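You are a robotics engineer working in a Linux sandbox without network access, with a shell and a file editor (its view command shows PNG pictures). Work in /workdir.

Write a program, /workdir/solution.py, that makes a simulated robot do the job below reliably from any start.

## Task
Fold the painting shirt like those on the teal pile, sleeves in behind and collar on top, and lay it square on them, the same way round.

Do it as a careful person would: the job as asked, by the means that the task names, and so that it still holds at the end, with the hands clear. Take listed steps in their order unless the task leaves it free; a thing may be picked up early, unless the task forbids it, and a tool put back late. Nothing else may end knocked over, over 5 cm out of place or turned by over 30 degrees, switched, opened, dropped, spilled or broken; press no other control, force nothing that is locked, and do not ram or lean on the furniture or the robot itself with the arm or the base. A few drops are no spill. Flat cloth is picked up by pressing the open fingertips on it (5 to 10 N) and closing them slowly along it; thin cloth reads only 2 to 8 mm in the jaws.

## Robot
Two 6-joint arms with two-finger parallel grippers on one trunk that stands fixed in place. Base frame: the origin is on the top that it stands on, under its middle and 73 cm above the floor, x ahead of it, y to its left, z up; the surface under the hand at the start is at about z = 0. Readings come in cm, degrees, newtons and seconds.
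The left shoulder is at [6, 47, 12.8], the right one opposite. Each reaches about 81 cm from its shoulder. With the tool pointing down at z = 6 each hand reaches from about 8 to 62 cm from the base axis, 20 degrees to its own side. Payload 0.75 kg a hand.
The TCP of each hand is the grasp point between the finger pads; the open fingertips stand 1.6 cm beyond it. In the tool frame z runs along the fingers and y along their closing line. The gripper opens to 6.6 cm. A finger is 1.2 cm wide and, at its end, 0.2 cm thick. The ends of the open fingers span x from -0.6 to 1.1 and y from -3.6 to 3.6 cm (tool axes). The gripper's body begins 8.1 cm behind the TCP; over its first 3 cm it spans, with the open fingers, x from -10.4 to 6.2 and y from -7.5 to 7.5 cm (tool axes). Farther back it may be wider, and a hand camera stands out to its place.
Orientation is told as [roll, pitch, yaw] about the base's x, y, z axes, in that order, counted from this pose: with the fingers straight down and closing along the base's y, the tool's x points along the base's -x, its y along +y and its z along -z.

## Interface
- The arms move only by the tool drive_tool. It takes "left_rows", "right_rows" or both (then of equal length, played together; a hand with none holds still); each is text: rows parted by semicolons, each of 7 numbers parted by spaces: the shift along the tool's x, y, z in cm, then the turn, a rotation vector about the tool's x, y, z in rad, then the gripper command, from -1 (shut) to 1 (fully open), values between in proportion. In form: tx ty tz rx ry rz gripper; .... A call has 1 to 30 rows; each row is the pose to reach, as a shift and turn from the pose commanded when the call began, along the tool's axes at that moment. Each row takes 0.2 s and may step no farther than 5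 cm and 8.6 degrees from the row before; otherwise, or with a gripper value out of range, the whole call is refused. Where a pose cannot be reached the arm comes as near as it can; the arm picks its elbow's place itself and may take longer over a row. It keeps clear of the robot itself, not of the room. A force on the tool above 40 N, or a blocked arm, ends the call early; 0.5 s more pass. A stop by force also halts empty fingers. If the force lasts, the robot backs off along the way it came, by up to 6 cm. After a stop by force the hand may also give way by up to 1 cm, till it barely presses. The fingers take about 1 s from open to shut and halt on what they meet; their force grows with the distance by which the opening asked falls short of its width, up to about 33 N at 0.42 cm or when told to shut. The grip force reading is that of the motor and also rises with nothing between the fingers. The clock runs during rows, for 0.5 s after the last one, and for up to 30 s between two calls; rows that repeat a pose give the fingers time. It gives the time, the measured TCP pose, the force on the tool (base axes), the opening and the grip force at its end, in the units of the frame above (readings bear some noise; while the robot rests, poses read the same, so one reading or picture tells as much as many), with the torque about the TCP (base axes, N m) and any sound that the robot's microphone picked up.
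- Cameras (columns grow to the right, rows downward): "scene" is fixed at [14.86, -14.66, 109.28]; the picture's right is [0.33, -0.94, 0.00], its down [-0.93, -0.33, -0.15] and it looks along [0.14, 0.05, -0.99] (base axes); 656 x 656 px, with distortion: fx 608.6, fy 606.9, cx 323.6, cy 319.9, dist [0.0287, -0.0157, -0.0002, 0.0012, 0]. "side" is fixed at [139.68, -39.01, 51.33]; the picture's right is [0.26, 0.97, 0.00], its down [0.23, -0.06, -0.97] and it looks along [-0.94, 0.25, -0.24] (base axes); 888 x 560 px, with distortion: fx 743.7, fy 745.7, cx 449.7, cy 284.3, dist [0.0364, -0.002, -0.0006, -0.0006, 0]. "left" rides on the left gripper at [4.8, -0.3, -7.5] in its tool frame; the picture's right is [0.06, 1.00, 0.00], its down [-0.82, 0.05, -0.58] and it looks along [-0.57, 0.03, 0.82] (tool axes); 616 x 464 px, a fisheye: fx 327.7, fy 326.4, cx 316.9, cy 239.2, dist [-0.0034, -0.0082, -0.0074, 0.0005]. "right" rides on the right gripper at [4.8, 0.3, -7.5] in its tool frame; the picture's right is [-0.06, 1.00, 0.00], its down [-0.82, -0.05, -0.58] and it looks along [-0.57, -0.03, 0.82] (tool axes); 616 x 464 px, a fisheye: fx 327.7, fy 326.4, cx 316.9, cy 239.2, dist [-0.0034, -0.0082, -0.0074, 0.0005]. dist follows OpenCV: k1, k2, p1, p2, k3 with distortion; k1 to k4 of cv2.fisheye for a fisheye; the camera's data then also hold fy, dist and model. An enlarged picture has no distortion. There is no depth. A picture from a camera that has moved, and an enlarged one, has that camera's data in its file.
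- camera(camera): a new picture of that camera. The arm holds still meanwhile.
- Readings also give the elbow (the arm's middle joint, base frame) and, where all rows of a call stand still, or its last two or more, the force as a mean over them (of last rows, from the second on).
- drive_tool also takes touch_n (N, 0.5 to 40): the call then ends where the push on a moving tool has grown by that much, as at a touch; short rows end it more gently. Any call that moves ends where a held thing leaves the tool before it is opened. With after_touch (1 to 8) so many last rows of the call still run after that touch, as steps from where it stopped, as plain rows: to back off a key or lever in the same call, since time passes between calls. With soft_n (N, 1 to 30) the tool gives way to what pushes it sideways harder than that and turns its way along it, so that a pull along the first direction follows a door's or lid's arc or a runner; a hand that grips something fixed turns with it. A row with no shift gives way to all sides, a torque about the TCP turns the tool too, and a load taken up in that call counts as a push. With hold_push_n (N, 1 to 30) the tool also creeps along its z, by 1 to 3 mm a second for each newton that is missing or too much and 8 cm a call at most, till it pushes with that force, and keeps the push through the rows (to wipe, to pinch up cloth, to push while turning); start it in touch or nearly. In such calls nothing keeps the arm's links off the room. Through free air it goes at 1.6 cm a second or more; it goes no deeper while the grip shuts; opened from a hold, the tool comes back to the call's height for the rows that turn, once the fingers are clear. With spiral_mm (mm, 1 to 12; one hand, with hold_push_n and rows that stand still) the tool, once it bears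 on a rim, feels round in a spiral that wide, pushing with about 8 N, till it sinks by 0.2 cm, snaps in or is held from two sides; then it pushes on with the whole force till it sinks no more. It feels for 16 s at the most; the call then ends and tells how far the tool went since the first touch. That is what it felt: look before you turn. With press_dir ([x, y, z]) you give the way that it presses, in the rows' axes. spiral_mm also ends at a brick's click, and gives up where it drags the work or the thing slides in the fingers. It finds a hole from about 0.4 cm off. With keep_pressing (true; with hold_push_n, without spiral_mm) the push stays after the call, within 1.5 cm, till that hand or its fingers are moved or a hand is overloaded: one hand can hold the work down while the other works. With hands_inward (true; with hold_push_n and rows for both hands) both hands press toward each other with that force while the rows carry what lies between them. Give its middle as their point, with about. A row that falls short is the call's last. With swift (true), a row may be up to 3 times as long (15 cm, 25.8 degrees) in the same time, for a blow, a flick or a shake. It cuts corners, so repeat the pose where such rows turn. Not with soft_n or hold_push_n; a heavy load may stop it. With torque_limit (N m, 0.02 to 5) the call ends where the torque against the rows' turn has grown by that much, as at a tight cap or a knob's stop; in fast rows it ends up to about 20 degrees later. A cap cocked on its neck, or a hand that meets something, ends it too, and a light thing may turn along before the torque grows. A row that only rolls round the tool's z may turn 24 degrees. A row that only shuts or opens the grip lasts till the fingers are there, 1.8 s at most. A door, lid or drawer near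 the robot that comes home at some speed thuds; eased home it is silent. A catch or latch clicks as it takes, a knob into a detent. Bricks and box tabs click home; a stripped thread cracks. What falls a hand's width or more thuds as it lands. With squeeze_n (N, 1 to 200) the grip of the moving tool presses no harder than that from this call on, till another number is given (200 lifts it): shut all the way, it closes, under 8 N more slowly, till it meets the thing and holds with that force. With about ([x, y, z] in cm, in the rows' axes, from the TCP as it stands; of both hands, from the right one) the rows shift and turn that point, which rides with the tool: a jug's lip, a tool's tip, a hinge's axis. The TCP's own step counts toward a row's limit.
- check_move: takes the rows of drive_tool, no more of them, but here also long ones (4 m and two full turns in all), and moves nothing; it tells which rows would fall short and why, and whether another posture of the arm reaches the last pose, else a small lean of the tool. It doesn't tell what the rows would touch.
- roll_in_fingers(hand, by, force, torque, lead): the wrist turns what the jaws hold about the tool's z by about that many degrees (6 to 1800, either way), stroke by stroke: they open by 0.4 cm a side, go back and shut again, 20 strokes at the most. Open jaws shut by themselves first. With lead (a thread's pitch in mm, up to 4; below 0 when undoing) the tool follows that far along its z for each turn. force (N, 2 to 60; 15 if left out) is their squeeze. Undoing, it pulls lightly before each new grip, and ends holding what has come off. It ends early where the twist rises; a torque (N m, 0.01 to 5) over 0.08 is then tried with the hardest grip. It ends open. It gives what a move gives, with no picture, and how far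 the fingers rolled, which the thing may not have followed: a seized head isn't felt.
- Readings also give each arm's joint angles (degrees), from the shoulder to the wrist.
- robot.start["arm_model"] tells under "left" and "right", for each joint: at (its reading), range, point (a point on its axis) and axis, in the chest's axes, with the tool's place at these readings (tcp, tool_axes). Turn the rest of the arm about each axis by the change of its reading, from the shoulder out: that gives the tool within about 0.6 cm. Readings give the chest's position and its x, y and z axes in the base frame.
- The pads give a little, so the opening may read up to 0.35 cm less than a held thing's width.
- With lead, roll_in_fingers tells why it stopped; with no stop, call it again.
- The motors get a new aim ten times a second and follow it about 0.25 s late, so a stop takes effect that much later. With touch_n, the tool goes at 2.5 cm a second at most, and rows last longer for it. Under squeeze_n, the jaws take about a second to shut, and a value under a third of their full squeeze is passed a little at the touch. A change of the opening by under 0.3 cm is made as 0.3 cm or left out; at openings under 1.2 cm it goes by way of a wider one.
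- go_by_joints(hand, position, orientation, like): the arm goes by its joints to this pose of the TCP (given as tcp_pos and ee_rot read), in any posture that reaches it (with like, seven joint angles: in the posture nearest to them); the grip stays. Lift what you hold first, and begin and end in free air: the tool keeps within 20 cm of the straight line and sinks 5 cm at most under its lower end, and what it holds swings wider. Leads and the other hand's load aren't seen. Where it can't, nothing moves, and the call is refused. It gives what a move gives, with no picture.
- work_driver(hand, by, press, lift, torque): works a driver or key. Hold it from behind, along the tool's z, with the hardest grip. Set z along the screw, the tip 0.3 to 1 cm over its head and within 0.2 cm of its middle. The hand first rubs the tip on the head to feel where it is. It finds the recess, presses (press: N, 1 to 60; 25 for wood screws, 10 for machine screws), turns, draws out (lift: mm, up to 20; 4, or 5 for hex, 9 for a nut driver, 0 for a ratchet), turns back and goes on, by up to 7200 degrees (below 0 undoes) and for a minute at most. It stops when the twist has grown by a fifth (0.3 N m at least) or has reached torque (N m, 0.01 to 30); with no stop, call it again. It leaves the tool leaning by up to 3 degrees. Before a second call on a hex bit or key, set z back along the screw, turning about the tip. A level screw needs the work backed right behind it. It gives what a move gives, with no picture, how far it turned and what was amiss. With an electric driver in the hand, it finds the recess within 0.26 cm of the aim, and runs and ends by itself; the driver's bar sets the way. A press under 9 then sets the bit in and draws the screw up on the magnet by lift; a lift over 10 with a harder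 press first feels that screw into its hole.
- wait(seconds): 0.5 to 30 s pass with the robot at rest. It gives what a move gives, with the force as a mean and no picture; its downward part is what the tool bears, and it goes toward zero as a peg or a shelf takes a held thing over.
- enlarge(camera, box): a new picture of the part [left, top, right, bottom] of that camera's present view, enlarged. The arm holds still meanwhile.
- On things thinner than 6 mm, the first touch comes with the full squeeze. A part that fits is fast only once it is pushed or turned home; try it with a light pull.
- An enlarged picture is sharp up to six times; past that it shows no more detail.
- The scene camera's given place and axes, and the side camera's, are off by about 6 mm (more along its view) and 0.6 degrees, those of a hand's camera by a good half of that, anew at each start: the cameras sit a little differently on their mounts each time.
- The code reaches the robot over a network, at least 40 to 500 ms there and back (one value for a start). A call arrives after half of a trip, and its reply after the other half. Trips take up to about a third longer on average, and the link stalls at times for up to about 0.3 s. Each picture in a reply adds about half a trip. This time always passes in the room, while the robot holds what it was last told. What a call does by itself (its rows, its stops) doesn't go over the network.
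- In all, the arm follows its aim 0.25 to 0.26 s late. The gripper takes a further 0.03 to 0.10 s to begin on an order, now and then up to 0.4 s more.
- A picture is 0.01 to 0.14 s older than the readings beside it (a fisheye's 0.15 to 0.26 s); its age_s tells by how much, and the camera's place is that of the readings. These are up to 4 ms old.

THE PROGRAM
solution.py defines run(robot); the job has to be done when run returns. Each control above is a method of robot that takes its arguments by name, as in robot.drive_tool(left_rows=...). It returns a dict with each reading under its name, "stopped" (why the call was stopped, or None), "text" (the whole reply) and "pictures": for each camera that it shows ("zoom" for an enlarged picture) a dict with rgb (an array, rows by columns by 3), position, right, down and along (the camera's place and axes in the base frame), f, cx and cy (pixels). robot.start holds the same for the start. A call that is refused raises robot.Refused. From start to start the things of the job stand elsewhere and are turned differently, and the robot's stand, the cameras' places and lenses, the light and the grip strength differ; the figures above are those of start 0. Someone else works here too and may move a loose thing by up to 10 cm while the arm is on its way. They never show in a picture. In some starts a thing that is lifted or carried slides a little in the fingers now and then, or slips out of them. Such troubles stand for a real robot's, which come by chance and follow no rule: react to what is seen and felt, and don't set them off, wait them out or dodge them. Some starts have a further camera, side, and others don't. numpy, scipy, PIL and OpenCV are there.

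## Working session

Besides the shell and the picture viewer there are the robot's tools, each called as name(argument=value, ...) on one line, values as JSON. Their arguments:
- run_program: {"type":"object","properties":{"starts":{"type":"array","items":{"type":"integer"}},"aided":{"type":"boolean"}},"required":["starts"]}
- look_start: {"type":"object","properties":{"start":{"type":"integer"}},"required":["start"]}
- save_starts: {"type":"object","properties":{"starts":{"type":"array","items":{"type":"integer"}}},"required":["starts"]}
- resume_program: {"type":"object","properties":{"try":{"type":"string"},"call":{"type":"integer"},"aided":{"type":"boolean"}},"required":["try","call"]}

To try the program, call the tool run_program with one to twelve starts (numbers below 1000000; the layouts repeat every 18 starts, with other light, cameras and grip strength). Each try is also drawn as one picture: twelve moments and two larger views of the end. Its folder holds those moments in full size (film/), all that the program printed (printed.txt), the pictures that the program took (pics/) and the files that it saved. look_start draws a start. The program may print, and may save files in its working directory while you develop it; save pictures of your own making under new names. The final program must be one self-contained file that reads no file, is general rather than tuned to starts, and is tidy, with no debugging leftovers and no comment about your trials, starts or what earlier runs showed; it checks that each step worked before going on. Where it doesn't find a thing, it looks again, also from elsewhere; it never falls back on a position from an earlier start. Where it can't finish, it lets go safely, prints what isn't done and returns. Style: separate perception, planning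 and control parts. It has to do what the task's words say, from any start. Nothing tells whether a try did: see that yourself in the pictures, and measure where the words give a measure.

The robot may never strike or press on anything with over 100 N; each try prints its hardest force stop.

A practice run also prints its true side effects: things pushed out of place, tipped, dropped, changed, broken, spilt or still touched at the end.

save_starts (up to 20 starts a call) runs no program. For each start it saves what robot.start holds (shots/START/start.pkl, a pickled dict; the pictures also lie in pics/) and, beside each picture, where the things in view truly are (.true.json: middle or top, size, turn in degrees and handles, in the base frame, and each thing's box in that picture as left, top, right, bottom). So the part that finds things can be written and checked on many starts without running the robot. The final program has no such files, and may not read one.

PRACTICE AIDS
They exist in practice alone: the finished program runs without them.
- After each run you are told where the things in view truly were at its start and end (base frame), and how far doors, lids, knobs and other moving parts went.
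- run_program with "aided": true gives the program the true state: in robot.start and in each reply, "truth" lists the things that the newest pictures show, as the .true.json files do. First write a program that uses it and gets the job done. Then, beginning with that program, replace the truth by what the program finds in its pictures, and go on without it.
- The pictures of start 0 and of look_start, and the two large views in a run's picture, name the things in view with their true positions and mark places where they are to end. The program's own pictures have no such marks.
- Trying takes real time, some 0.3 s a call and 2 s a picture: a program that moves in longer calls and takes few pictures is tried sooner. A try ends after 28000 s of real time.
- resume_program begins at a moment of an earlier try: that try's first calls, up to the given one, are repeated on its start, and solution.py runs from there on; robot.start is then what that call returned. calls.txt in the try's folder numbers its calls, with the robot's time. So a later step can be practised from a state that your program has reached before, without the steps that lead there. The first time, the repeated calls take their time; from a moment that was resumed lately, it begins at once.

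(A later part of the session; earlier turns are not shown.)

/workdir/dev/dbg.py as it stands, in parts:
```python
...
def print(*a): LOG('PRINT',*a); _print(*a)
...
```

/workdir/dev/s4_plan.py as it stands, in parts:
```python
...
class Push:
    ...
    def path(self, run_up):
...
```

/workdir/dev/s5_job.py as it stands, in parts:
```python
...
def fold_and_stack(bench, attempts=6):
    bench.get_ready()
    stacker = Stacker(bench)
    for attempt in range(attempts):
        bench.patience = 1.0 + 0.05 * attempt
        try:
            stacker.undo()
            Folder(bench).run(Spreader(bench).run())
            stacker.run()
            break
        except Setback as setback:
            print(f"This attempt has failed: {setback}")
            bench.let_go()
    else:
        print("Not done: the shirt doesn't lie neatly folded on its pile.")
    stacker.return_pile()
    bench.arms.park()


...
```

```bash
cd /workdir; for s in 24 25 26 27 28 29 30 31 32 33 34 35; do echo "## $s"; grep -m1 calib runs/057_start$s/log.txt | cut -c1-260; grep -m1 "^stack" runs/057_start$s/log.txt; grep "^FIT" -B1 runs/057_start$s/log.txt | head -0; done; grep "^look\|^SPREAD" runs/057_start25/log.txt | sed -n 4,12p | cut -c1-220; cat dev/b.py
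```

```text
## 24
calib 4 [-0.04,-0.13,-0.7,-0.2,0.22,-0.05] raw [[-5.4,-2.9],[0.4,-2.8],[-6.3,-3.8],[0.2,-3.9]] res [[-2.4,0.7],[2.7,0.2],[-3.5,-0.8],[2.4,-0.4]]
stack [40.4,51.5,10.2] true ['[39.9,51.0,6.0]', '[41.0,52.1,9.0]']
## 25
calib 3 [0.21,-0.32,-0.69,-1.19,-0.14,0.16] raw [[-18.9,-2.8],[-11.4,10.3],[-15.6,7.7]] res [[-1.9,-8.1],[3.2,3.1],[-1.5,2.0]]
stack [32.5,33.0,-7.5] true ['[31.5,36.2,-11.0]', '[32.5,35.8,-8.0]']
## 26
calib 4 [0.06,0.03,0.45,0.14,-0.24,-0.3] raw [[2.4,4.7],[-1.4,-0.2],[2.4,6.7],[-1.5,2.4]] res [[1.8,0.9],[-1.8,-3.0],[1.6,3.4],[-1.5,-0.8]]
stack [38.3,41.0,4.9] true ['[37.1,40.1,1.0]', '[38.3,40.7,4.0]']
## 27
calib 4 [-0.13,-0.26,0.31,-0.54,0.23,-0.06] raw [[-5.2,-2.4],[-9.9,1.8],[-6.8,0.4],[-10.8,-0.2]] res [[2.4,-2.1],[-1.7,1.8],[1.2,0.6],[-3.2,-0.5]]
stack [38.9,51.0,-22.7] true ['[38.0,50.5,-27.0]', '[38.9,50.9,-24.0]']
## 28
calib 4 [-0.26,0.01,-1.01,-0.05,0.7,0.22] raw [[-2.6,-10.1],[6.2,-4.6],[-0.5,-12.2],[8.1,-4.5]] res [[-5.0,-2.3],[3.5,2.1],[-2.7,-5.3],[4.6,2.8]]
stack [31.1,44.6,3.3] true ['[31.5,45.6,-1.0]', '[32.5,46.0,2.0]']
## 29
calib 4 [0.33,0.19,-0.98,0.0,-0.05,-0.48] raw [[-8.7,-11.0],[1.5,-1.1],[22.2,27.4],[1.4,-0.7]] res [[-6.5,-10.1],[-1.0,-1.8],[21.9,26.0],[0.4,1.7]]
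stack [32.2,38.7,20.5] true ['[31.2,38.5,17.0]', '[32.1,39.4,20.0]']
## 30
calib 4 [0.05,0.02,-0.77,0.21,0.09,-0.36] raw [[-5.4,1.2],[4.7,-7.2],[-2.3,0.3],[7.6,-5.1]] res [[-5.5,3.4],[3.2,-4.5],[-3.4,2.4],[7.0,-1.9]]
stack [32.2,42.3,-23.7] true ['[32.7,42.5,-27.0]', '[33.6,43.0,-25.0]']
## 31
calib 3 [0.33,0.05,-0.49,0.13,-0.42,-0.29] raw [[-4.4,7.8],[4.0,4.1],[4.1,3.6]] res [[-5.6,2.5],[1.5,-0.8],[2.6,-0.8]]
stack [29.2,39.8,-7.3] true ['[29.4,40.5,-11.0]', '[30.4,40.1,-8.0]']
## 32
calib 3 [0.4,-0.05,0.86,-0.11,-1.13,0.29] raw [[11.1,12.7],[-0.4,17.2],[-2.0,15.2]] res [[8.8,-1.5],[-1.1,3.0],[-3.3,0.2]]
stack [35.7,38.5,15.1] true ['[33.8,37.8,11.0]', '[34.8,39.1,14.0]']
## 33
calib 3 [0.18,-0.26,0.47,-0.36,-0.43,-0.1] raw [[-3.1,5.6],[-6.8,6.3],[-7.0,5.7]] res [[2.0,-0.0],[-1.1,0.8],[-1.5,-0.2]]
stack [33.8,37.3,-20.7] true ['[33.3,37.8,-25.0]', '[34.2,38.3,-22.0]']
## 34
calib 4 [0.03,-0.34,-0.71,-0.49,0.01,0.02] raw [[-14.4,2.4],[-5.4,3.8],[-9.5,1.4],[-6.4,2.9]] res [[-5.2,0.4],[2.5,0.7],[-1.0,-1.7],[1.6,0.7]]
stack [30.6,40.3,4.8] true ['[30.0,40.1,1.0]', '[31.2,40.7,4.0]']
## 35
calib 3 [0.29,0.12,-0.48,-0.12,-0.22,0.24] raw [[-1.0,-4.8],[-1.4,8.4],[-2.4,4.4]] res [[0.4,-7.3],[0.7,4.4],[-1.3,0.7]]
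stack [34.8,43.4,1.5] true ['[34.6,45.3,-4.0]', '[35.6,45.5,-1.0]']
SPREAD [4.5,-3.7,2.0]
look #75 area 1248 true mid[24.4,-2.8,0.6] corners[[41.8,12.2,0.2],[46.6,-14.2,0.2],[21.7,-21.8,0.4],[15.9,11.9,0.1]] neck[4.8,-6.0,0.2] top2.8 open0.84
SPREAD [4.5,-6.4,5.8]
look #94 area 1271 true mid[24.5,-2.6,0.6] corners[[40.8,11.4,0.2],[45.6,-14.3,0.2],[21.0,-22.1,0.4],[16.4,12.3,0.1]] neck[4.9,-5.5,0.2] top2.5 open0.85
SPREAD [4.7,-6.4,6.9]
look #113 area 1321 true mid[25.0,-3.1,0.6] corners[[42.9,10.3,0.2],[45.9,-15.6,0.2],[18.8,-23.7,0.2],[17.8,11.0,0.1]] neck[5.2,-4.3,0.2] top2.4 open0.88
SPREAD [5.2,-5.7,3.4]
look #132 area 1349 true mid[24.7,-1.9,0.5] corners[[45.5,14.5,0.8],[47.3,-14.7,0.3],[18.7,-21.8,0.1],[16.9,13.1,0.3]] neck[4.6,-4.3,0.2] top2.2 open0.91
SPREAD [5.0,-5.1,5.3]
"""b.py RUN pattern [index] [box]: montage of one top view per start of a batch -> dev/m1.png"""
import sys,glob,cv2,numpy as np,os,re
run,pat=sys.argv[1],sys.argv[2]; idx=int(sys.argv[3]) if len(sys.argv)>3 else -1
x0,x1,y0,y1=[float(v) for v in os.environ.get('B','0,58,-34,42').split(',')]; k=float(os.environ.get('S',0.62)); C=int(os.environ.get('C',4))
only=os.environ.get('ONLY'); ims=[]
for d in sorted(glob.glob('/workdir/runs/%s_start*'%run),key=lambda d:int(re.findall(r'start(\d+)',d)[0])):
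    s=re.findall(r'start(\d+)',d)[0]
    if only and s not in only.split(','): continue
    f=sorted(glob.glob(d+'/v*%s*.png'%pat))
    try: fs=f if idx==99 else [f[idx]]
    except IndexError: continue
    for f in fs:
        im=cv2.imread(f); H,W=im.shape[:2]
        im=im[int(H-(x1+8)*8):int(H-(x0+8)*8),int(W-(y1+50)*8):int(W-(y0+50)*8)]; im=cv2.resize(im,None,fx=k,fy=k,interpolation=cv2.INTER_AREA)
        cv2.putText(im,s+' '+os.path.basename(f)[:-4],(3,14),0,0.45,(255,255,255),2); cv2.putText(im,s+' '+os.path.basename(f)[:-4],(3,14),0,0.45,(0,0,0),1); ims.append(im)
while len(ims)%C: ims.append(0*ims[0])
cv2.imwrite('/workdir/dev/m1.png',np.vstack([np.hstack(ims[i:i+C]) for i in range(0,len(ims),C)]))
```

```bash
cd /workdir; ls runs/057_start25/ | head -80; ls runs/057_start25/pics | head -20
```

```text
calls.txt
film
film.png
log.txt
pics
printed.txt
solution.py
v015_.png
v020_run.png
v032_seek_collar.png
v051_lay_out.png
v075_lay_out.png
v094_lay_out.png
v113_lay_out.png
v132_lay_out.png
v151_lay_out.png
v170_lay_out.png
v189_lay_out.png
v190_fold_side.png
v192_run.png
v193_fold_side.png
v202_fold_side.png
v216_fold_side.png
v223_fold_side.png
v225_run.png
v234_slide.png
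v261_let_go.png
v280_lay_out.png
v299_lay_out.png
w023_seek_collar.png
w036_lay_out.png
w037_lay_out.png
w055_lay_out.png
w056_lay_out.png
w079_lay_out.png
w080_lay_out.png
w098_lay_out.png
w099_lay_out.png
w117_lay_out.png
w118_lay_out.png
w136_lay_out.png
w137_lay_out.png
w155_lay_out.png
w156_lay_out.png
w174_lay_out.png
w175_lay_out.png
w206_fold_side.png
w207_fold_side.png
w238_lay_out.png
w239_lay_out.png
w265_lay_out.png
w266_lay_out.png
w284_lay_out.png
w285_lay_out.png
w303_lay_out.png
w304_lay_out.png
000_left.json
000_left.png
000_right.json
000_right.png
000_scene.json
000_scene.png
000_side.json
000_side.png
007_scene.json
007_scene.png
014_scene.json
014_scene.png
019_scene.json
019_scene.png
022_left.json
022_left.png
024_scene.json
024_scene.png
027_right.json
027_right.png
```

```bash
cd /workdir; ONLY=25 S=0.55 C=5 B=-2,58,-34,34 python3 dev/b.py 057 "" 99; python3 - <<'E'
import cv2,numpy as np
ims=[cv2.imread('/workdir/runs/057_start25/pics/%s_scene.png'%n) for n in ('007','014')]+[cv2.imread('/workdir/runs/057_start29/pics/%s_scene.png'%n) for n in ('014',)]
print([i.shape for i in ims if i is not None])
ims=[cv2.resize(i,(600,600)) for i in ims if i is not None]
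cv2.imwrite('/workdir/dev/m2.png',np.hstack(ims))
E
ls runs/057_start29/pics | head -16
```

```text
[(656, 656, 3), (656, 656, 3)]
000_left.json
000_left.png
000_right.json
000_right.png
000_scene.json
000_scene.png
000_side.json
000_side.png
008_scene.json
008_scene.png
015_scene.json
015_scene.png
020_scene.json
020_scene.png
021_scene.json
021_scene.png[ WARN:0@0.028] global loadsave.cpp:275 findDecoder imread_('/workdir/runs/057_start29/pics/014_scene.png'): can't open/read file: check file path/integrity
```

View /workdir/dev/m1.png

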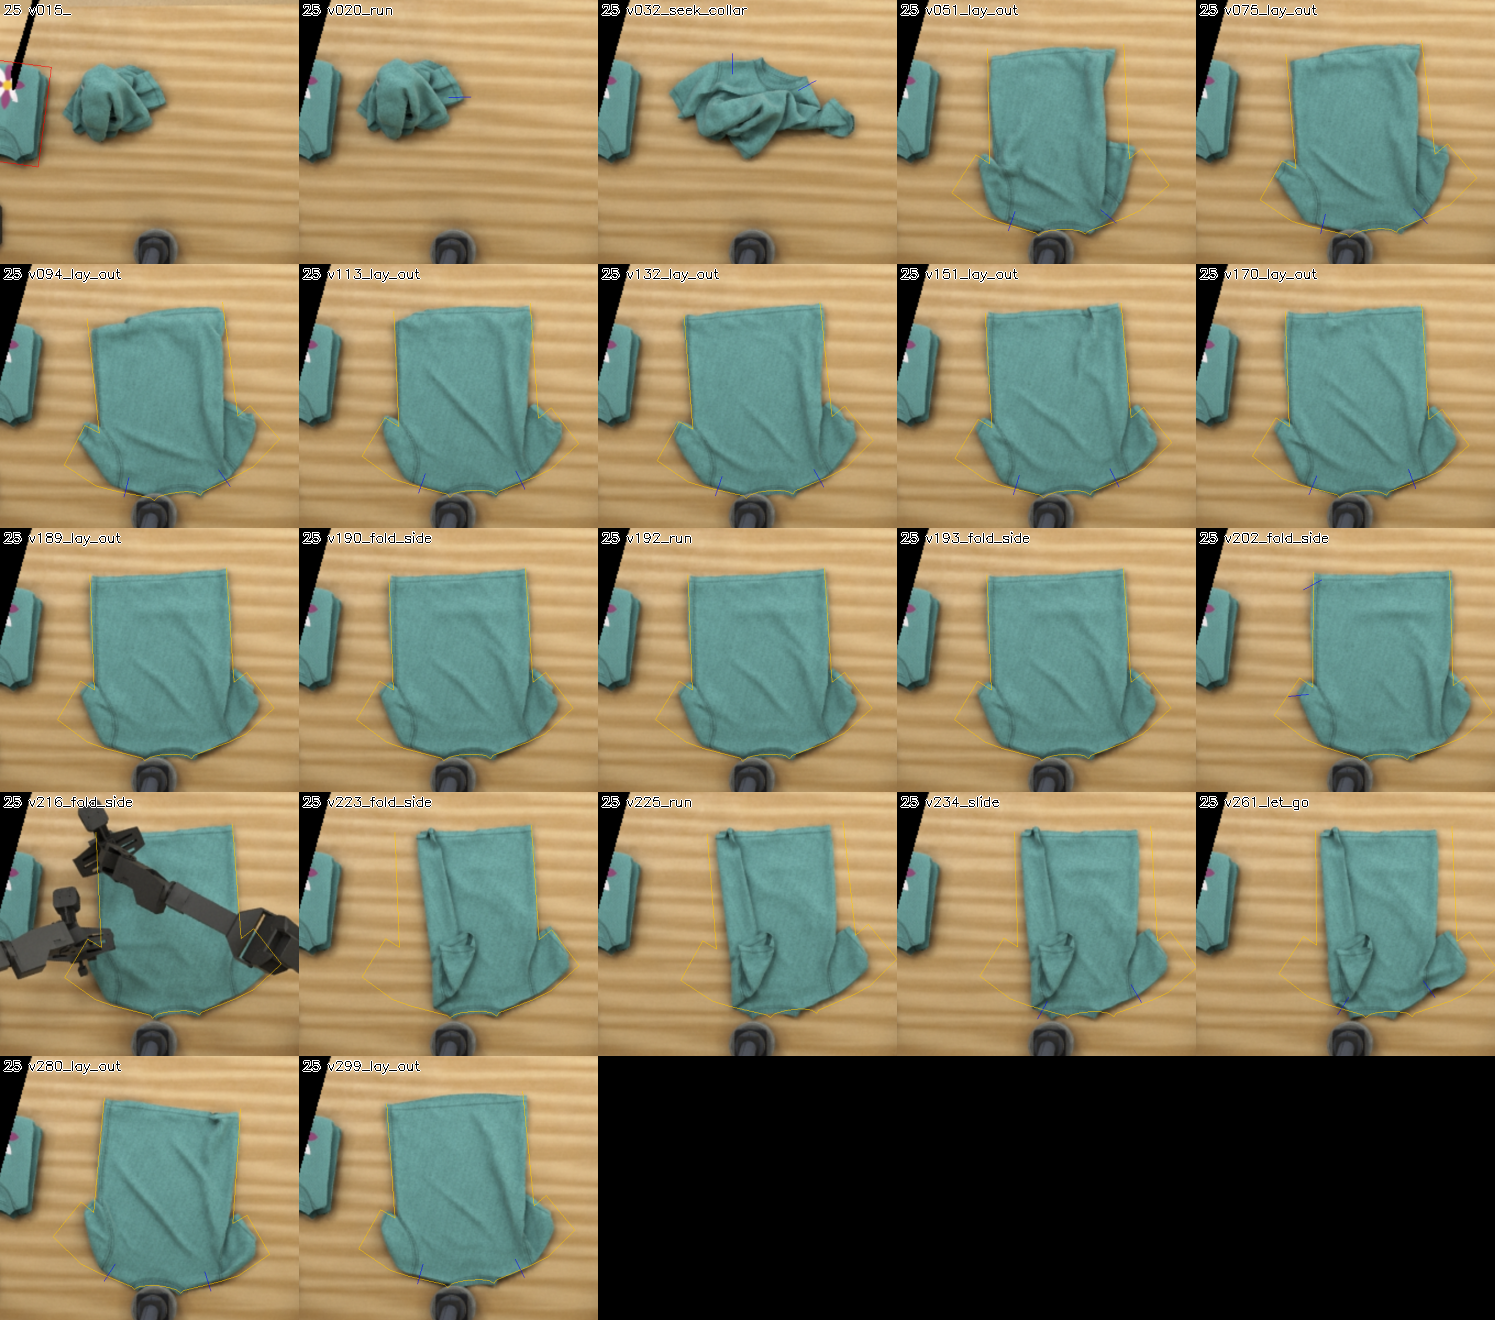

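View /workdir/dev/m2.png

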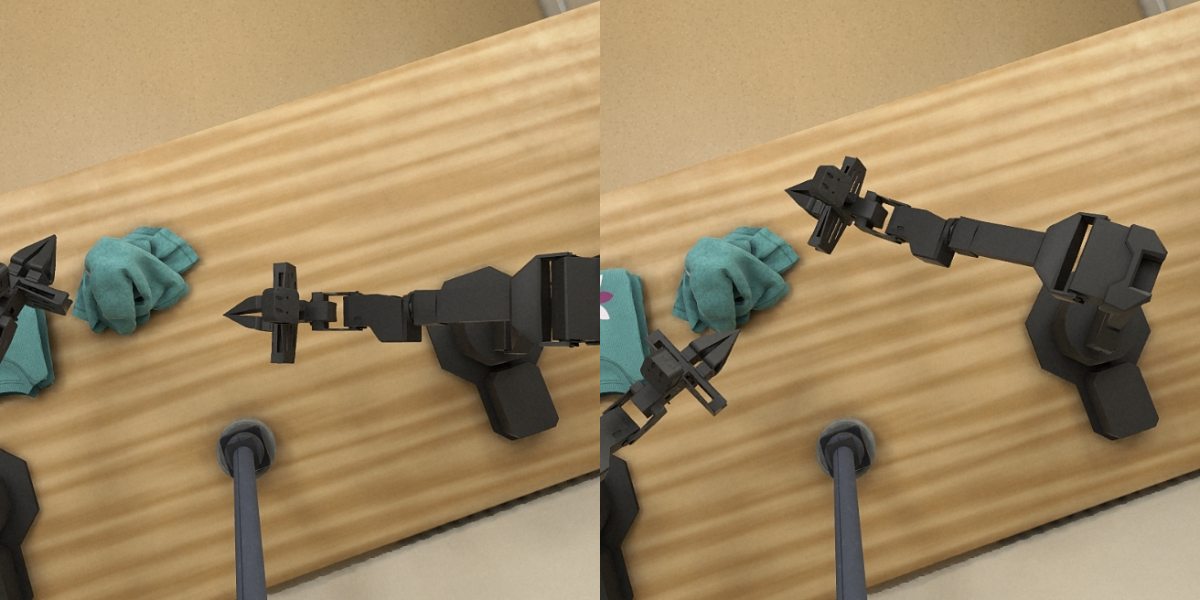

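```bash
cd /workdir; for s in 24 26 27 28; do echo "### $s"; sed -n '/This attempt has failed/,$p' runs/057_start$s/log.txt | grep "PRINT\|^==\|pinched\|^OPEN" | grep -v let_go | cut -c1-120 | head -28; done; python3 - <<'E'
import glob,cv2,numpy as np,re,os
rows=[]
for s in (24,26,27,28,29,30,31,33,34,35):
    d='/workdir/runs/057_start%d'%s
    L=open(d+'/log.txt').read(); i=L.find('This attempt has failed')
    n=int(re.search(r'#(\d+)',L[i:])[1])
    fs=[f for f in sorted(glob.glob(d+'/v*.png')) if int(os.path.basename(f)[1:4])>n and 'return' not in f]
    keep=[];last=-9
    for f in fs:
        k=int(os.path.basename(f)[1:4])
        if k-last>8: keep.append(f); last=k
    ims=[]
    for f in keep[:7]:
        im=cv2.imread(f); H,W=im.shape[:2]
        im=im[int(H-(58+8)*8):int(H-(-2+8)*8),int(W-(34+50)*8):int(W-(-38+50)*8)]; im=cv2.resize(im,None,fx=.36,fy=.36,interpolation=cv2.INTER_AREA)
        cv2.putText(im,'%d %s'%(s,os.path.basename(f)[:-4]),(3,12),0,0.4,(0,0,0),1); ims.append(im)
    while len(ims)<7: ims.append(0*ims[0])
    rows.append(np.hstack(ims))
cv2.imwrite('/workdir/dev/m1.png',np.vstack(rows))
E
```

```text
### 24
PRINT This attempt has failed: the pile doesn't go where it is pushed
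== return_pile #244 real 2014
PRINT Pushing anew: stopped in row 21 (right hand): the force on the tool passed its limit at 40 N (the readings are fro
== run #262 t510 real 2073
PRINT Spreading anew: the left hand can't reach [ 5.6 -7.3  0. ]
PRINT Spreading anew: the left hand can't reach [ 5.6 -7.2  0. ]
== reposition #267 t514 real 2082
  pinched r[19.9,-1.8,0.8] want[19.9,-1.7] lean[0.0,0.0] o0.34
== lay_out #279 t534 real 2193
  pinched l[24.2,8.4,1.0] want[24.3,8.4] lean[-10.0,-22.0] o0.25
  pinched r[25.0,-5.1,0.8] want[25.0,-5.3] lean[-6.0,30.0] o0.22
OPEN body 17.99 sleeves 1.49 collar 1.59 wrinkles 1.60 beyond 0.00
== turn_round #298 t572 real 2452
  pinched l[11.0,8.2,0.5] want[11.0,8.4] lean[-16.0,-14.0] o0.32
  pinched r[10.2,-7.3,0.5] want[10.1,-7.5] lean[-16.0,12.0] o0.41
PRINT This attempt has failed: it found no way there; nothing moved
== return_pile #315 real 2721
== run #319 t618 real 2728
== lay_out #320 t618 real 2730
  pinched l[23.2,1.6,0.6] want[23.1,1.4] lean[10.0,-8.0] o0.45
  pinched r[39.6,-5.4,0.1] want[39.5,-5.6] lean[4.0,0.0] o0.27
OPEN body 10.63 sleeves 0.92 collar 1.71 wrinkles 1.83 beyond 0.00
OPEN body 10.81 sleeves 1.08 collar 2.07 wrinkles 2.19 beyond 0.00
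PRINT EXC KeyboardInterrupt()
### 26
PRINT This attempt has failed: the pile doesn't go where it is pushed
== return_pile #225 real 1781
== run #251 t462 real 1855
PRINT Spreading anew: the left hand can't reach [  6.1 -13.3   0. ]
PRINT Spreading anew: the left hand can't reach [  6.1 -13.3   0. ]
== reposition #256 t466 real 1864
  pinched r[19.2,-3.9,0.6] want[19.2,-3.8] lean[0.0,0.0] o0.30
== lay_out #268 t486 real 1959
  pinched l[20.5,6.5,0.7] want[20.4,6.7] lean[-14.0,-20.0] o0.58
  pinched r[23.6,-3.3,1.1] want[23.5,-3.5] lean[-18.0,14.0] o0.42
OPEN body 16.54 sleeves 1.46 collar 2.90 wrinkles 1.78 beyond 0.00
== turn_round #287 t524 real 2190
  pinched l[8.3,5.7,0.7] want[8.3,5.9] lean[-22.0,-17.0] o0.50
  pinched r[8.8,-8.8,0.9] want[8.8,-8.8] lean[-18.0,15.0] o0.42
== seek_collar #305 t561 real 2431
  pinched r[40.5,-3.6,1.6] want[40.6,-3.6] lean[0.0,0.0] o0.42
== seek_collar #317 t582 real 2558
  pinched r[26.8,-22.9,0.4] want[26.8,-23.0] lean[0.0,0.0] o0.61
== seek_collar #329 t599 real 2656
== lay_out #329 t599 real 2656
  pinched l[41.3,-1.6,0.4] want[41.2,-1.5] lean[6.0,-8.0] o0.22
  pinched r[27.4,-31.1,0.3] want[27.3,-31.2] lean[0.0,0.0] o0.46
OPEN body 13.58 sleeves 1.52 collar 0.98 wrinkles 6.20 beyond 0.01
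PRINT Spreading anew: the right hand can't reach [32.1 14.2  0. ]
OPEN body 13.53 sleeves 1.51 collar 0.95 wrinkles 6.21 beyond 0.01
PRINT Spreading anew: the right hand can't reach [32.2 14.1  0. ]
OPEN body 14.62 sleeves 1.27 collar 0.89 wrinkles 6.06 beyond 0.07
== reposition #352 t650 real 2954
### 27
PRINT This attempt has failed: the pile doesn't go where it is pushed
== return_pile #254 real 1981
== run #271 t480 real 2025
PRINT Spreading anew: the left hand can't reach [  6.6 -11.4   0. ]
PRINT Spreading anew: the left hand can't reach [  6.6 -11.4   0. ]
== reposition #276 t483 real 2032
  pinched r[19.4,-2.2,0.4] want[19.4,-2.2] lean[0.0,0.0] o0.42
== lay_out #288 t502 real 2154
  pinched l[20.9,6.4,1.5] want[20.8,6.6] lean[-16.0,-24.0] o0.42
  pinched r[23.2,-4.8,1.0] want[23.1,-5.1] lean[-16.0,20.0] o0.36
OPEN body 17.98 sleeves 1.41 collar 1.43 wrinkles 1.52 beyond 0.00
== turn_round #307 t539 real 2448
  pinched l[8.8,9.5,1.0] want[8.8,9.9] lean[-18.0,-14.0] o0.55
  pinched r[7.1,-4.1,0.6] want[7.2,-4.5] lean[-26.0,28.0] o0.34
PRINT This attempt has failed: it found no way there; nothing moved
== return_pile #324 real 2692
== run #328 t578 real 2700
== lay_out #329 t578 real 2701
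  pinched l[46.5,3.3,1.2] want[46.5,3.5] lean[-4.0,-32.0] o0.29
  pinched r[39.3,-7.0,0.4] want[39.2,-7.2] lean[14.0,10.0] o0.49
PRINT Spreading anew: the left hand can't reach [ 8.3 -8.2  0. ]
PRINT Spreading anew: the left hand can't reach [ 8.3 -8.2  0. ]
== reposition #352 t619 real 2928
  pinched r[36.5,-5.5,0.3] want[36.4,-5.6] lean[0.0,0.0] o0.32
PRINT Spreading anew: the left hand can't reach [ 12.  -10.5   0. ]
PRINT Spreading anew: the left hand can't reach [ 12.1 -10.5   0. ]
== reposition #368 t640 real 3014
  pinched r[41.8,-12.1,0.2] want[41.8,-12.1] lean[0.0,0.0] o0.32
### 28
PRINT This attempt has failed: the pile doesn't go where it is pushed
== return_pile #245 real 2011
== run #254 t481 real 2039
PRINT Spreading anew: the left hand can't reach [  4.4 -10.8   0. ]
PRINT Spreading anew: the left hand can't reach [  4.4 -10.8   0. ]
== reposition #259 t485 real 2046
  pinched r[18.5,-4.2,0.8] want[18.7,-4.2] lean[0.0,0.0] o0.25
== lay_out #271 t504 real 2170
  pinched l[22.0,8.6,0.5] want[21.8,8.8] lean[-14.0,-22.0] o0.51
  pinched r[23.7,-3.1,0.5] want[23.4,-3.6] lean[-12.0,24.0] o0.51
OPEN body 7.03 sleeves 1.18 collar 2.18 wrinkles 2.32 beyond 0.00
== turn_round #290 t541 real 2426
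  pinched l[11.1,9.6,0.3] want[11.1,10.0] lean[-12.0,-20.0] o0.39
  pinched r[9.9,-8.0,0.3] want[9.9,-8.3] lean[-16.0,14.0] o0.53
== lay_out #308 t578 real 2650
  pinched l[23.5,-3.4,0.4] want[23.5,-3.3] lean[10.0,-7.0] o0.48
  pinched r[39.2,-6.0,0.2] want[38.8,-6.4] lean[12.0,3.0] o0.30
OPEN body 11.13 sleeves 1.11 collar 2.79 wrinkles 2.83 beyond 0.00
== lay_out #328 t617 real 2885
  pinched l[13.7,6.3,0.1] want[13.6,6.6] lean[-8.0,-8.0] o0.30
  pinched r[12.9,-10.3,0.3] want[12.8,-10.5] lean[-8.0,4.0] o0.51
PRINT EXC KeyboardInterrupt()
```

View /workdir/dev/m1.png

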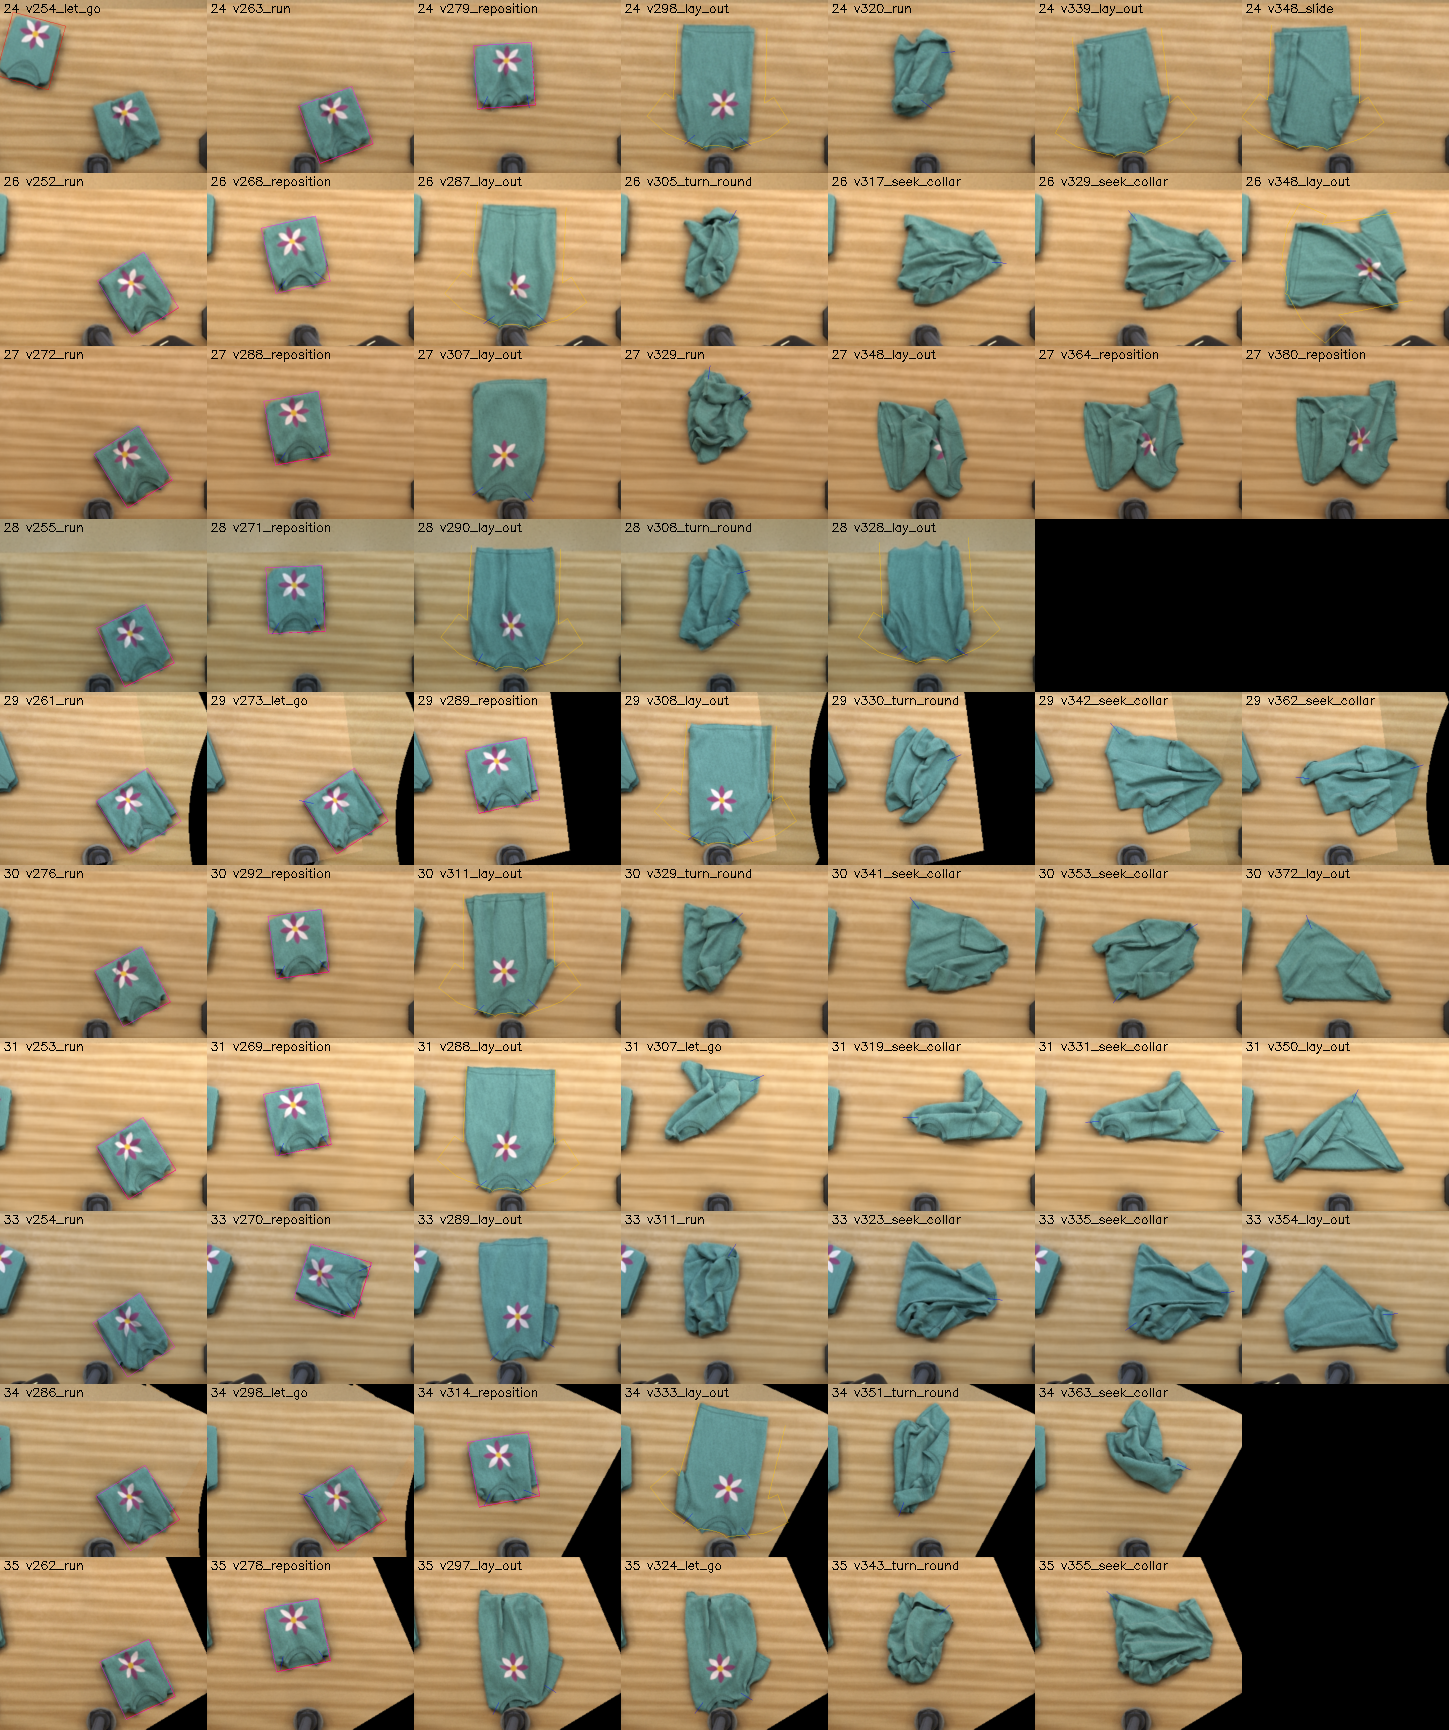

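```bash
cd /workdir; python3 - <<'E'
import glob,re,numpy as np,ast
R=[]
for d in sorted(glob.glob('runs/05[57]_*')):
    L=open(d+'/log.txt').read().split('This attempt has failed')[0]
    for k,b in enumerate(L.split('== lay_out')[1:]):
        b=re.split(r'\n(?:==|--)',b)[0]
        sh=re.findall(r'  shift (\[.*?\])',b); sp=re.findall(r'SPREAD (\[.*?\])',b); t=re.findall(r'neck(\[.*?\])',b); o=re.findall(r'OPEN (.*)',b)
        if len(sh)==2 and sp and t:
            l,r=map(np.array,map(ast.literal_eval,sh)); s=ast.literal_eval(sp[0]); n=ast.literal_eval(t[-1])
            R.append([k,*l,*r,*s,*n[:2]]); 
            if '057' in d: print(d[5:],k,l,r,s,n[:2],o[0][:70])
R=np.array(R)
for name,sel in (('first',R[:,0]==0),('later',R[:,0]>0)):
    Q=R[sel]; print(name,len(Q))
    for lab,x,y in (('x',(Q[:,1]+Q[:,3])/2,Q[:,5]),('truex',(Q[:,1]+Q[:,3])/2,Q[:,8]),('y',(Q[:,2]+Q[:,4])/2,Q[:,6]),('head',Q[:,1]-Q[:,3],Q[:,7])):
        print(lab,np.round(np.polyfit(x,y,1),2),'corr %.2f'%np.corrcoef(x,y)[0,1],'sd %.2f'%y.std(),'xmean %.2f sd %.2f'%(x.mean(),x.std()))
E
```

```text
057_start24 0 [ 0.5  -0.75] [ 0.75 -1.25] [6.7, 0.7, -0.5] [8.4, -0.2] body 3.74 sleeves 0.80 collar 0.71 wrinkles 1.70 beyond 0.00
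057_start24 1 [-0.  -0.5] [0.25 0.25] [5.1, -0.7, 0.1] [6.2, -1.7] body 0.00 sleeves 0.60 collar 0.44 wrinkles 0.80 beyond 0.00
057_start25 0 [-1.5   1.75] [-1.  1.] [4.5, -3.7, 2.0] [4.9, -3.7] body 7.19 sleeves 0.81 collar 2.96 wrinkles 1.36 beyond 0.00
057_start25 1 [-2.25  0.5 ] [-1.75  2.  ] [4.5, -6.4, 5.8] [4.8, -6.0] body 3.03 sleeves 0.63 collar 2.17 wrinkles 1.36 beyond 0.00
057_start25 2 [-2.5 -0. ] [-1.75  1.75] [4.7, -6.4, 6.9] [4.9, -5.5] body 1.92 sleeves 0.57 collar 2.12 wrinkles 1.33 beyond 0.00
057_start25 3 [-2.25  0.5 ] [-1.5  1.5] [5.2, -5.7, 3.4] [5.2, -4.3] body 1.01 sleeves 0.59 collar 1.05 wrinkles 2.11 beyond 0.00
057_start25 4 [-2.    0.75] [-1.25  1.5 ] [5.0, -5.1, 5.3] [4.6, -4.3] body 0.58 sleeves 0.50 collar 1.69 wrinkles 1.15 beyond 0.00
057_start25 5 [-2.25  0.5 ] [-1.  1.] [5.1, -4.7, 4.1] [4.8, -3.7] body 0.06 sleeves 0.57 collar 1.08 wrinkles 1.05 beyond 0.00
057_start25 6 [-2.25  0.75] [-0.75  0.75] [5.0, -4.1, 2.9] [4.6, -3.6] body 0.13 sleeves 0.60 collar 1.78 wrinkles 1.15 beyond 0.00
057_start25 7 [-1.75  1.25] [-1.  1.] [5.2, -4.4, 3.0] [5.1, -4.3] body 0.03 sleeves 0.63 collar 0.60 wrinkles 0.78 beyond 0.00
057_start26 0 [ 0.25 -0.5 ] [0.25 0.75] [6.2, -0.4, 4.8] [7.2, -1.2] body 0.05 sleeves 0.75 collar 0.29 wrinkles 0.22 beyond 0.00
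057_start27 0 [-0.25 -0.75] [-0.25 -0.  ] [5.3, 2.1, 3.4] [6.6, 2.4] body 0.17 sleeves 1.02 collar 0.75 wrinkles 0.96 beyond 0.00
057_start27 1 [ 0.25 -0.  ] [-0.75  0.5 ] [5.7, 2.6, -1.0] [6.5, 2.1] body 0.00 sleeves 0.46 collar 0.79 wrinkles 0.16 beyond 0.00
057_start28 0 [ 0.75 -0.  ] [ 1.   -0.25] [7.5, 0.2, 3.2] [10.1, -0.4] body 9.05 sleeves 0.65 collar 1.35 wrinkles 0.55 beyond 0.00
057_start28 1 [ 0.25 -0.  ] [ 1. -0.] [6.0, 0.9, 1.1] [7.8, 1.6] body 0.01 sleeves 0.64 collar 0.40 wrinkles 0.00 beyond 0.00
057_start29 0 [-0.5  1.5] [0.5 1. ] [6.9, -2.1, 6.7] [8.6, -2.7] body 8.12 sleeves 0.43 collar 0.71 wrinkles 1.46 beyond 0.00
057_start29 1 [-0.75 -0.  ] [-0.75  0.5 ] [4.9, -4.0, 3.3] [6.1, -4.9] body 0.00 sleeves 0.75 collar 0.44 wrinkles 0.64 beyond 0.00
057_start30 0 [0.75 1.  ] [ 1.   -0.25] [5.4, 0.4, 5.2] [7.7, -0.4] body 1.23 sleeves 0.57 collar 0.37 wrinkles 0.19 beyond 0.00
057_start30 1 [-0.   -0.25] [0.25 0.25] [4.1, 0.5, 2.3] [5.9, 0.8] body 0.27 sleeves 0.75 collar 0.23 wrinkles 0.04 beyond 0.00
057_start31 0 [0.5  0.25] [ 0.5 -0.5] [5.0, 0.6, 5.0] [7.0, 0.6] body 4.69 sleeves 0.96 collar 1.09 wrinkles 1.09 beyond 0.00
057_start31 1 [ 0.75 -0.25] [ 0.25 -0.25] [5.5, 0.7, 2.0] [7.3, 0.3] body 0.01 sleeves 0.79 collar 0.34 wrinkles 0.11 beyond 0.00
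057_start32 0 [-0.75 -0.25] [-1.25 -0.  ] [4.8, 1.1, -14.4] [5.4, -4.4] body 15.92 sleeves 0.95 collar 3.43 wrinkles 2.35 beyond 0.00
057_start32 1 [-0.75  1.  ] [-0.75  0.25] [5.7, -4.0, 3.6] [6.1, -3.2] body 0.00 sleeves 0.73 collar 0.29 wrinkles 0.17 beyond 0.00
057_start33 0 [-0.25 -0.25] [-0.  -0.5] [5.1, 2.4, -6.4] [7.4, 1.2] body 11.17 sleeves 0.92 collar 0.74 wrinkles 1.47 beyond 0.01
057_start33 1 [-0.75 -0.25] [-0.5  0.5] [5.9, 0.9, -1.3] [6.5, 1.4] body 0.02 sleeves 0.62 collar 0.29 wrinkles 0.06 beyond 0.00
057_start34 0 [0.25 0.75] [0.75 0.5 ] [6.3, -0.6, 4.4] [8.2, -0.1] body 1.36 sleeves 1.01 collar 1.20 wrinkles 3.12 beyond 0.00
057_start34 1 [-0. -0.] [0.5 1. ] [5.4, -0.9, 7.2] [7.0, 0.0] body 0.76 sleeves 0.94 collar 0.44 wrinkles 1.31 beyond 0.00
057_start34 2 [-0.25 -0.  ] [0.5 1. ] [5.3, 0.3, 2.2] [6.8, 0.4] body 0.00 sleeves 0.48 collar 0.31 wrinkles 0.71 beyond 0.00
057_start35 0 [-0.    1.75] [-0.25  1.  ] [5.5, -0.4, 5.0] [7.3, -0.9] body 6.49 sleeves 0.98 collar 3.05 wrinkles 2.14 beyond 0.00
057_start35 1 [-1.25 -0.25] [-0.25  1.25] [5.0, -1.6, 3.1] [5.7, -0.5] body 0.00 sleeves 0.53 collar 0.59 wrinkles 0.76 beyond 0.00
first 22
x [0.62 5.58] corr 0.47 sd 0.85 xmean -0.01 sd 0.64
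truex [1.47 7.09] corr 0.74 sd 1.27 xmean -0.01 sd 0.64
y [-1.52  0.18] corr -0.59 sd 1.93 xmean 0.02 sd 0.75
head [-5.5  -0.35] corr -0.49 sd 4.74 xmean -0.19 sd 0.43
later 39
x [0.49 5.88] corr 0.49 sd 0.75 xmean -0.54 sd 0.75
truex [1.3 7.1] corr 0.81 sd 1.20 xmean -0.54 sd 0.75
y [-3.23 -0.17] corr -0.60 sd 2.61 xmean 0.39 sd 0.49
head [-2.03  1.13] corr -0.48 sd 2.63 xmean -0.22 sd 0.62
```

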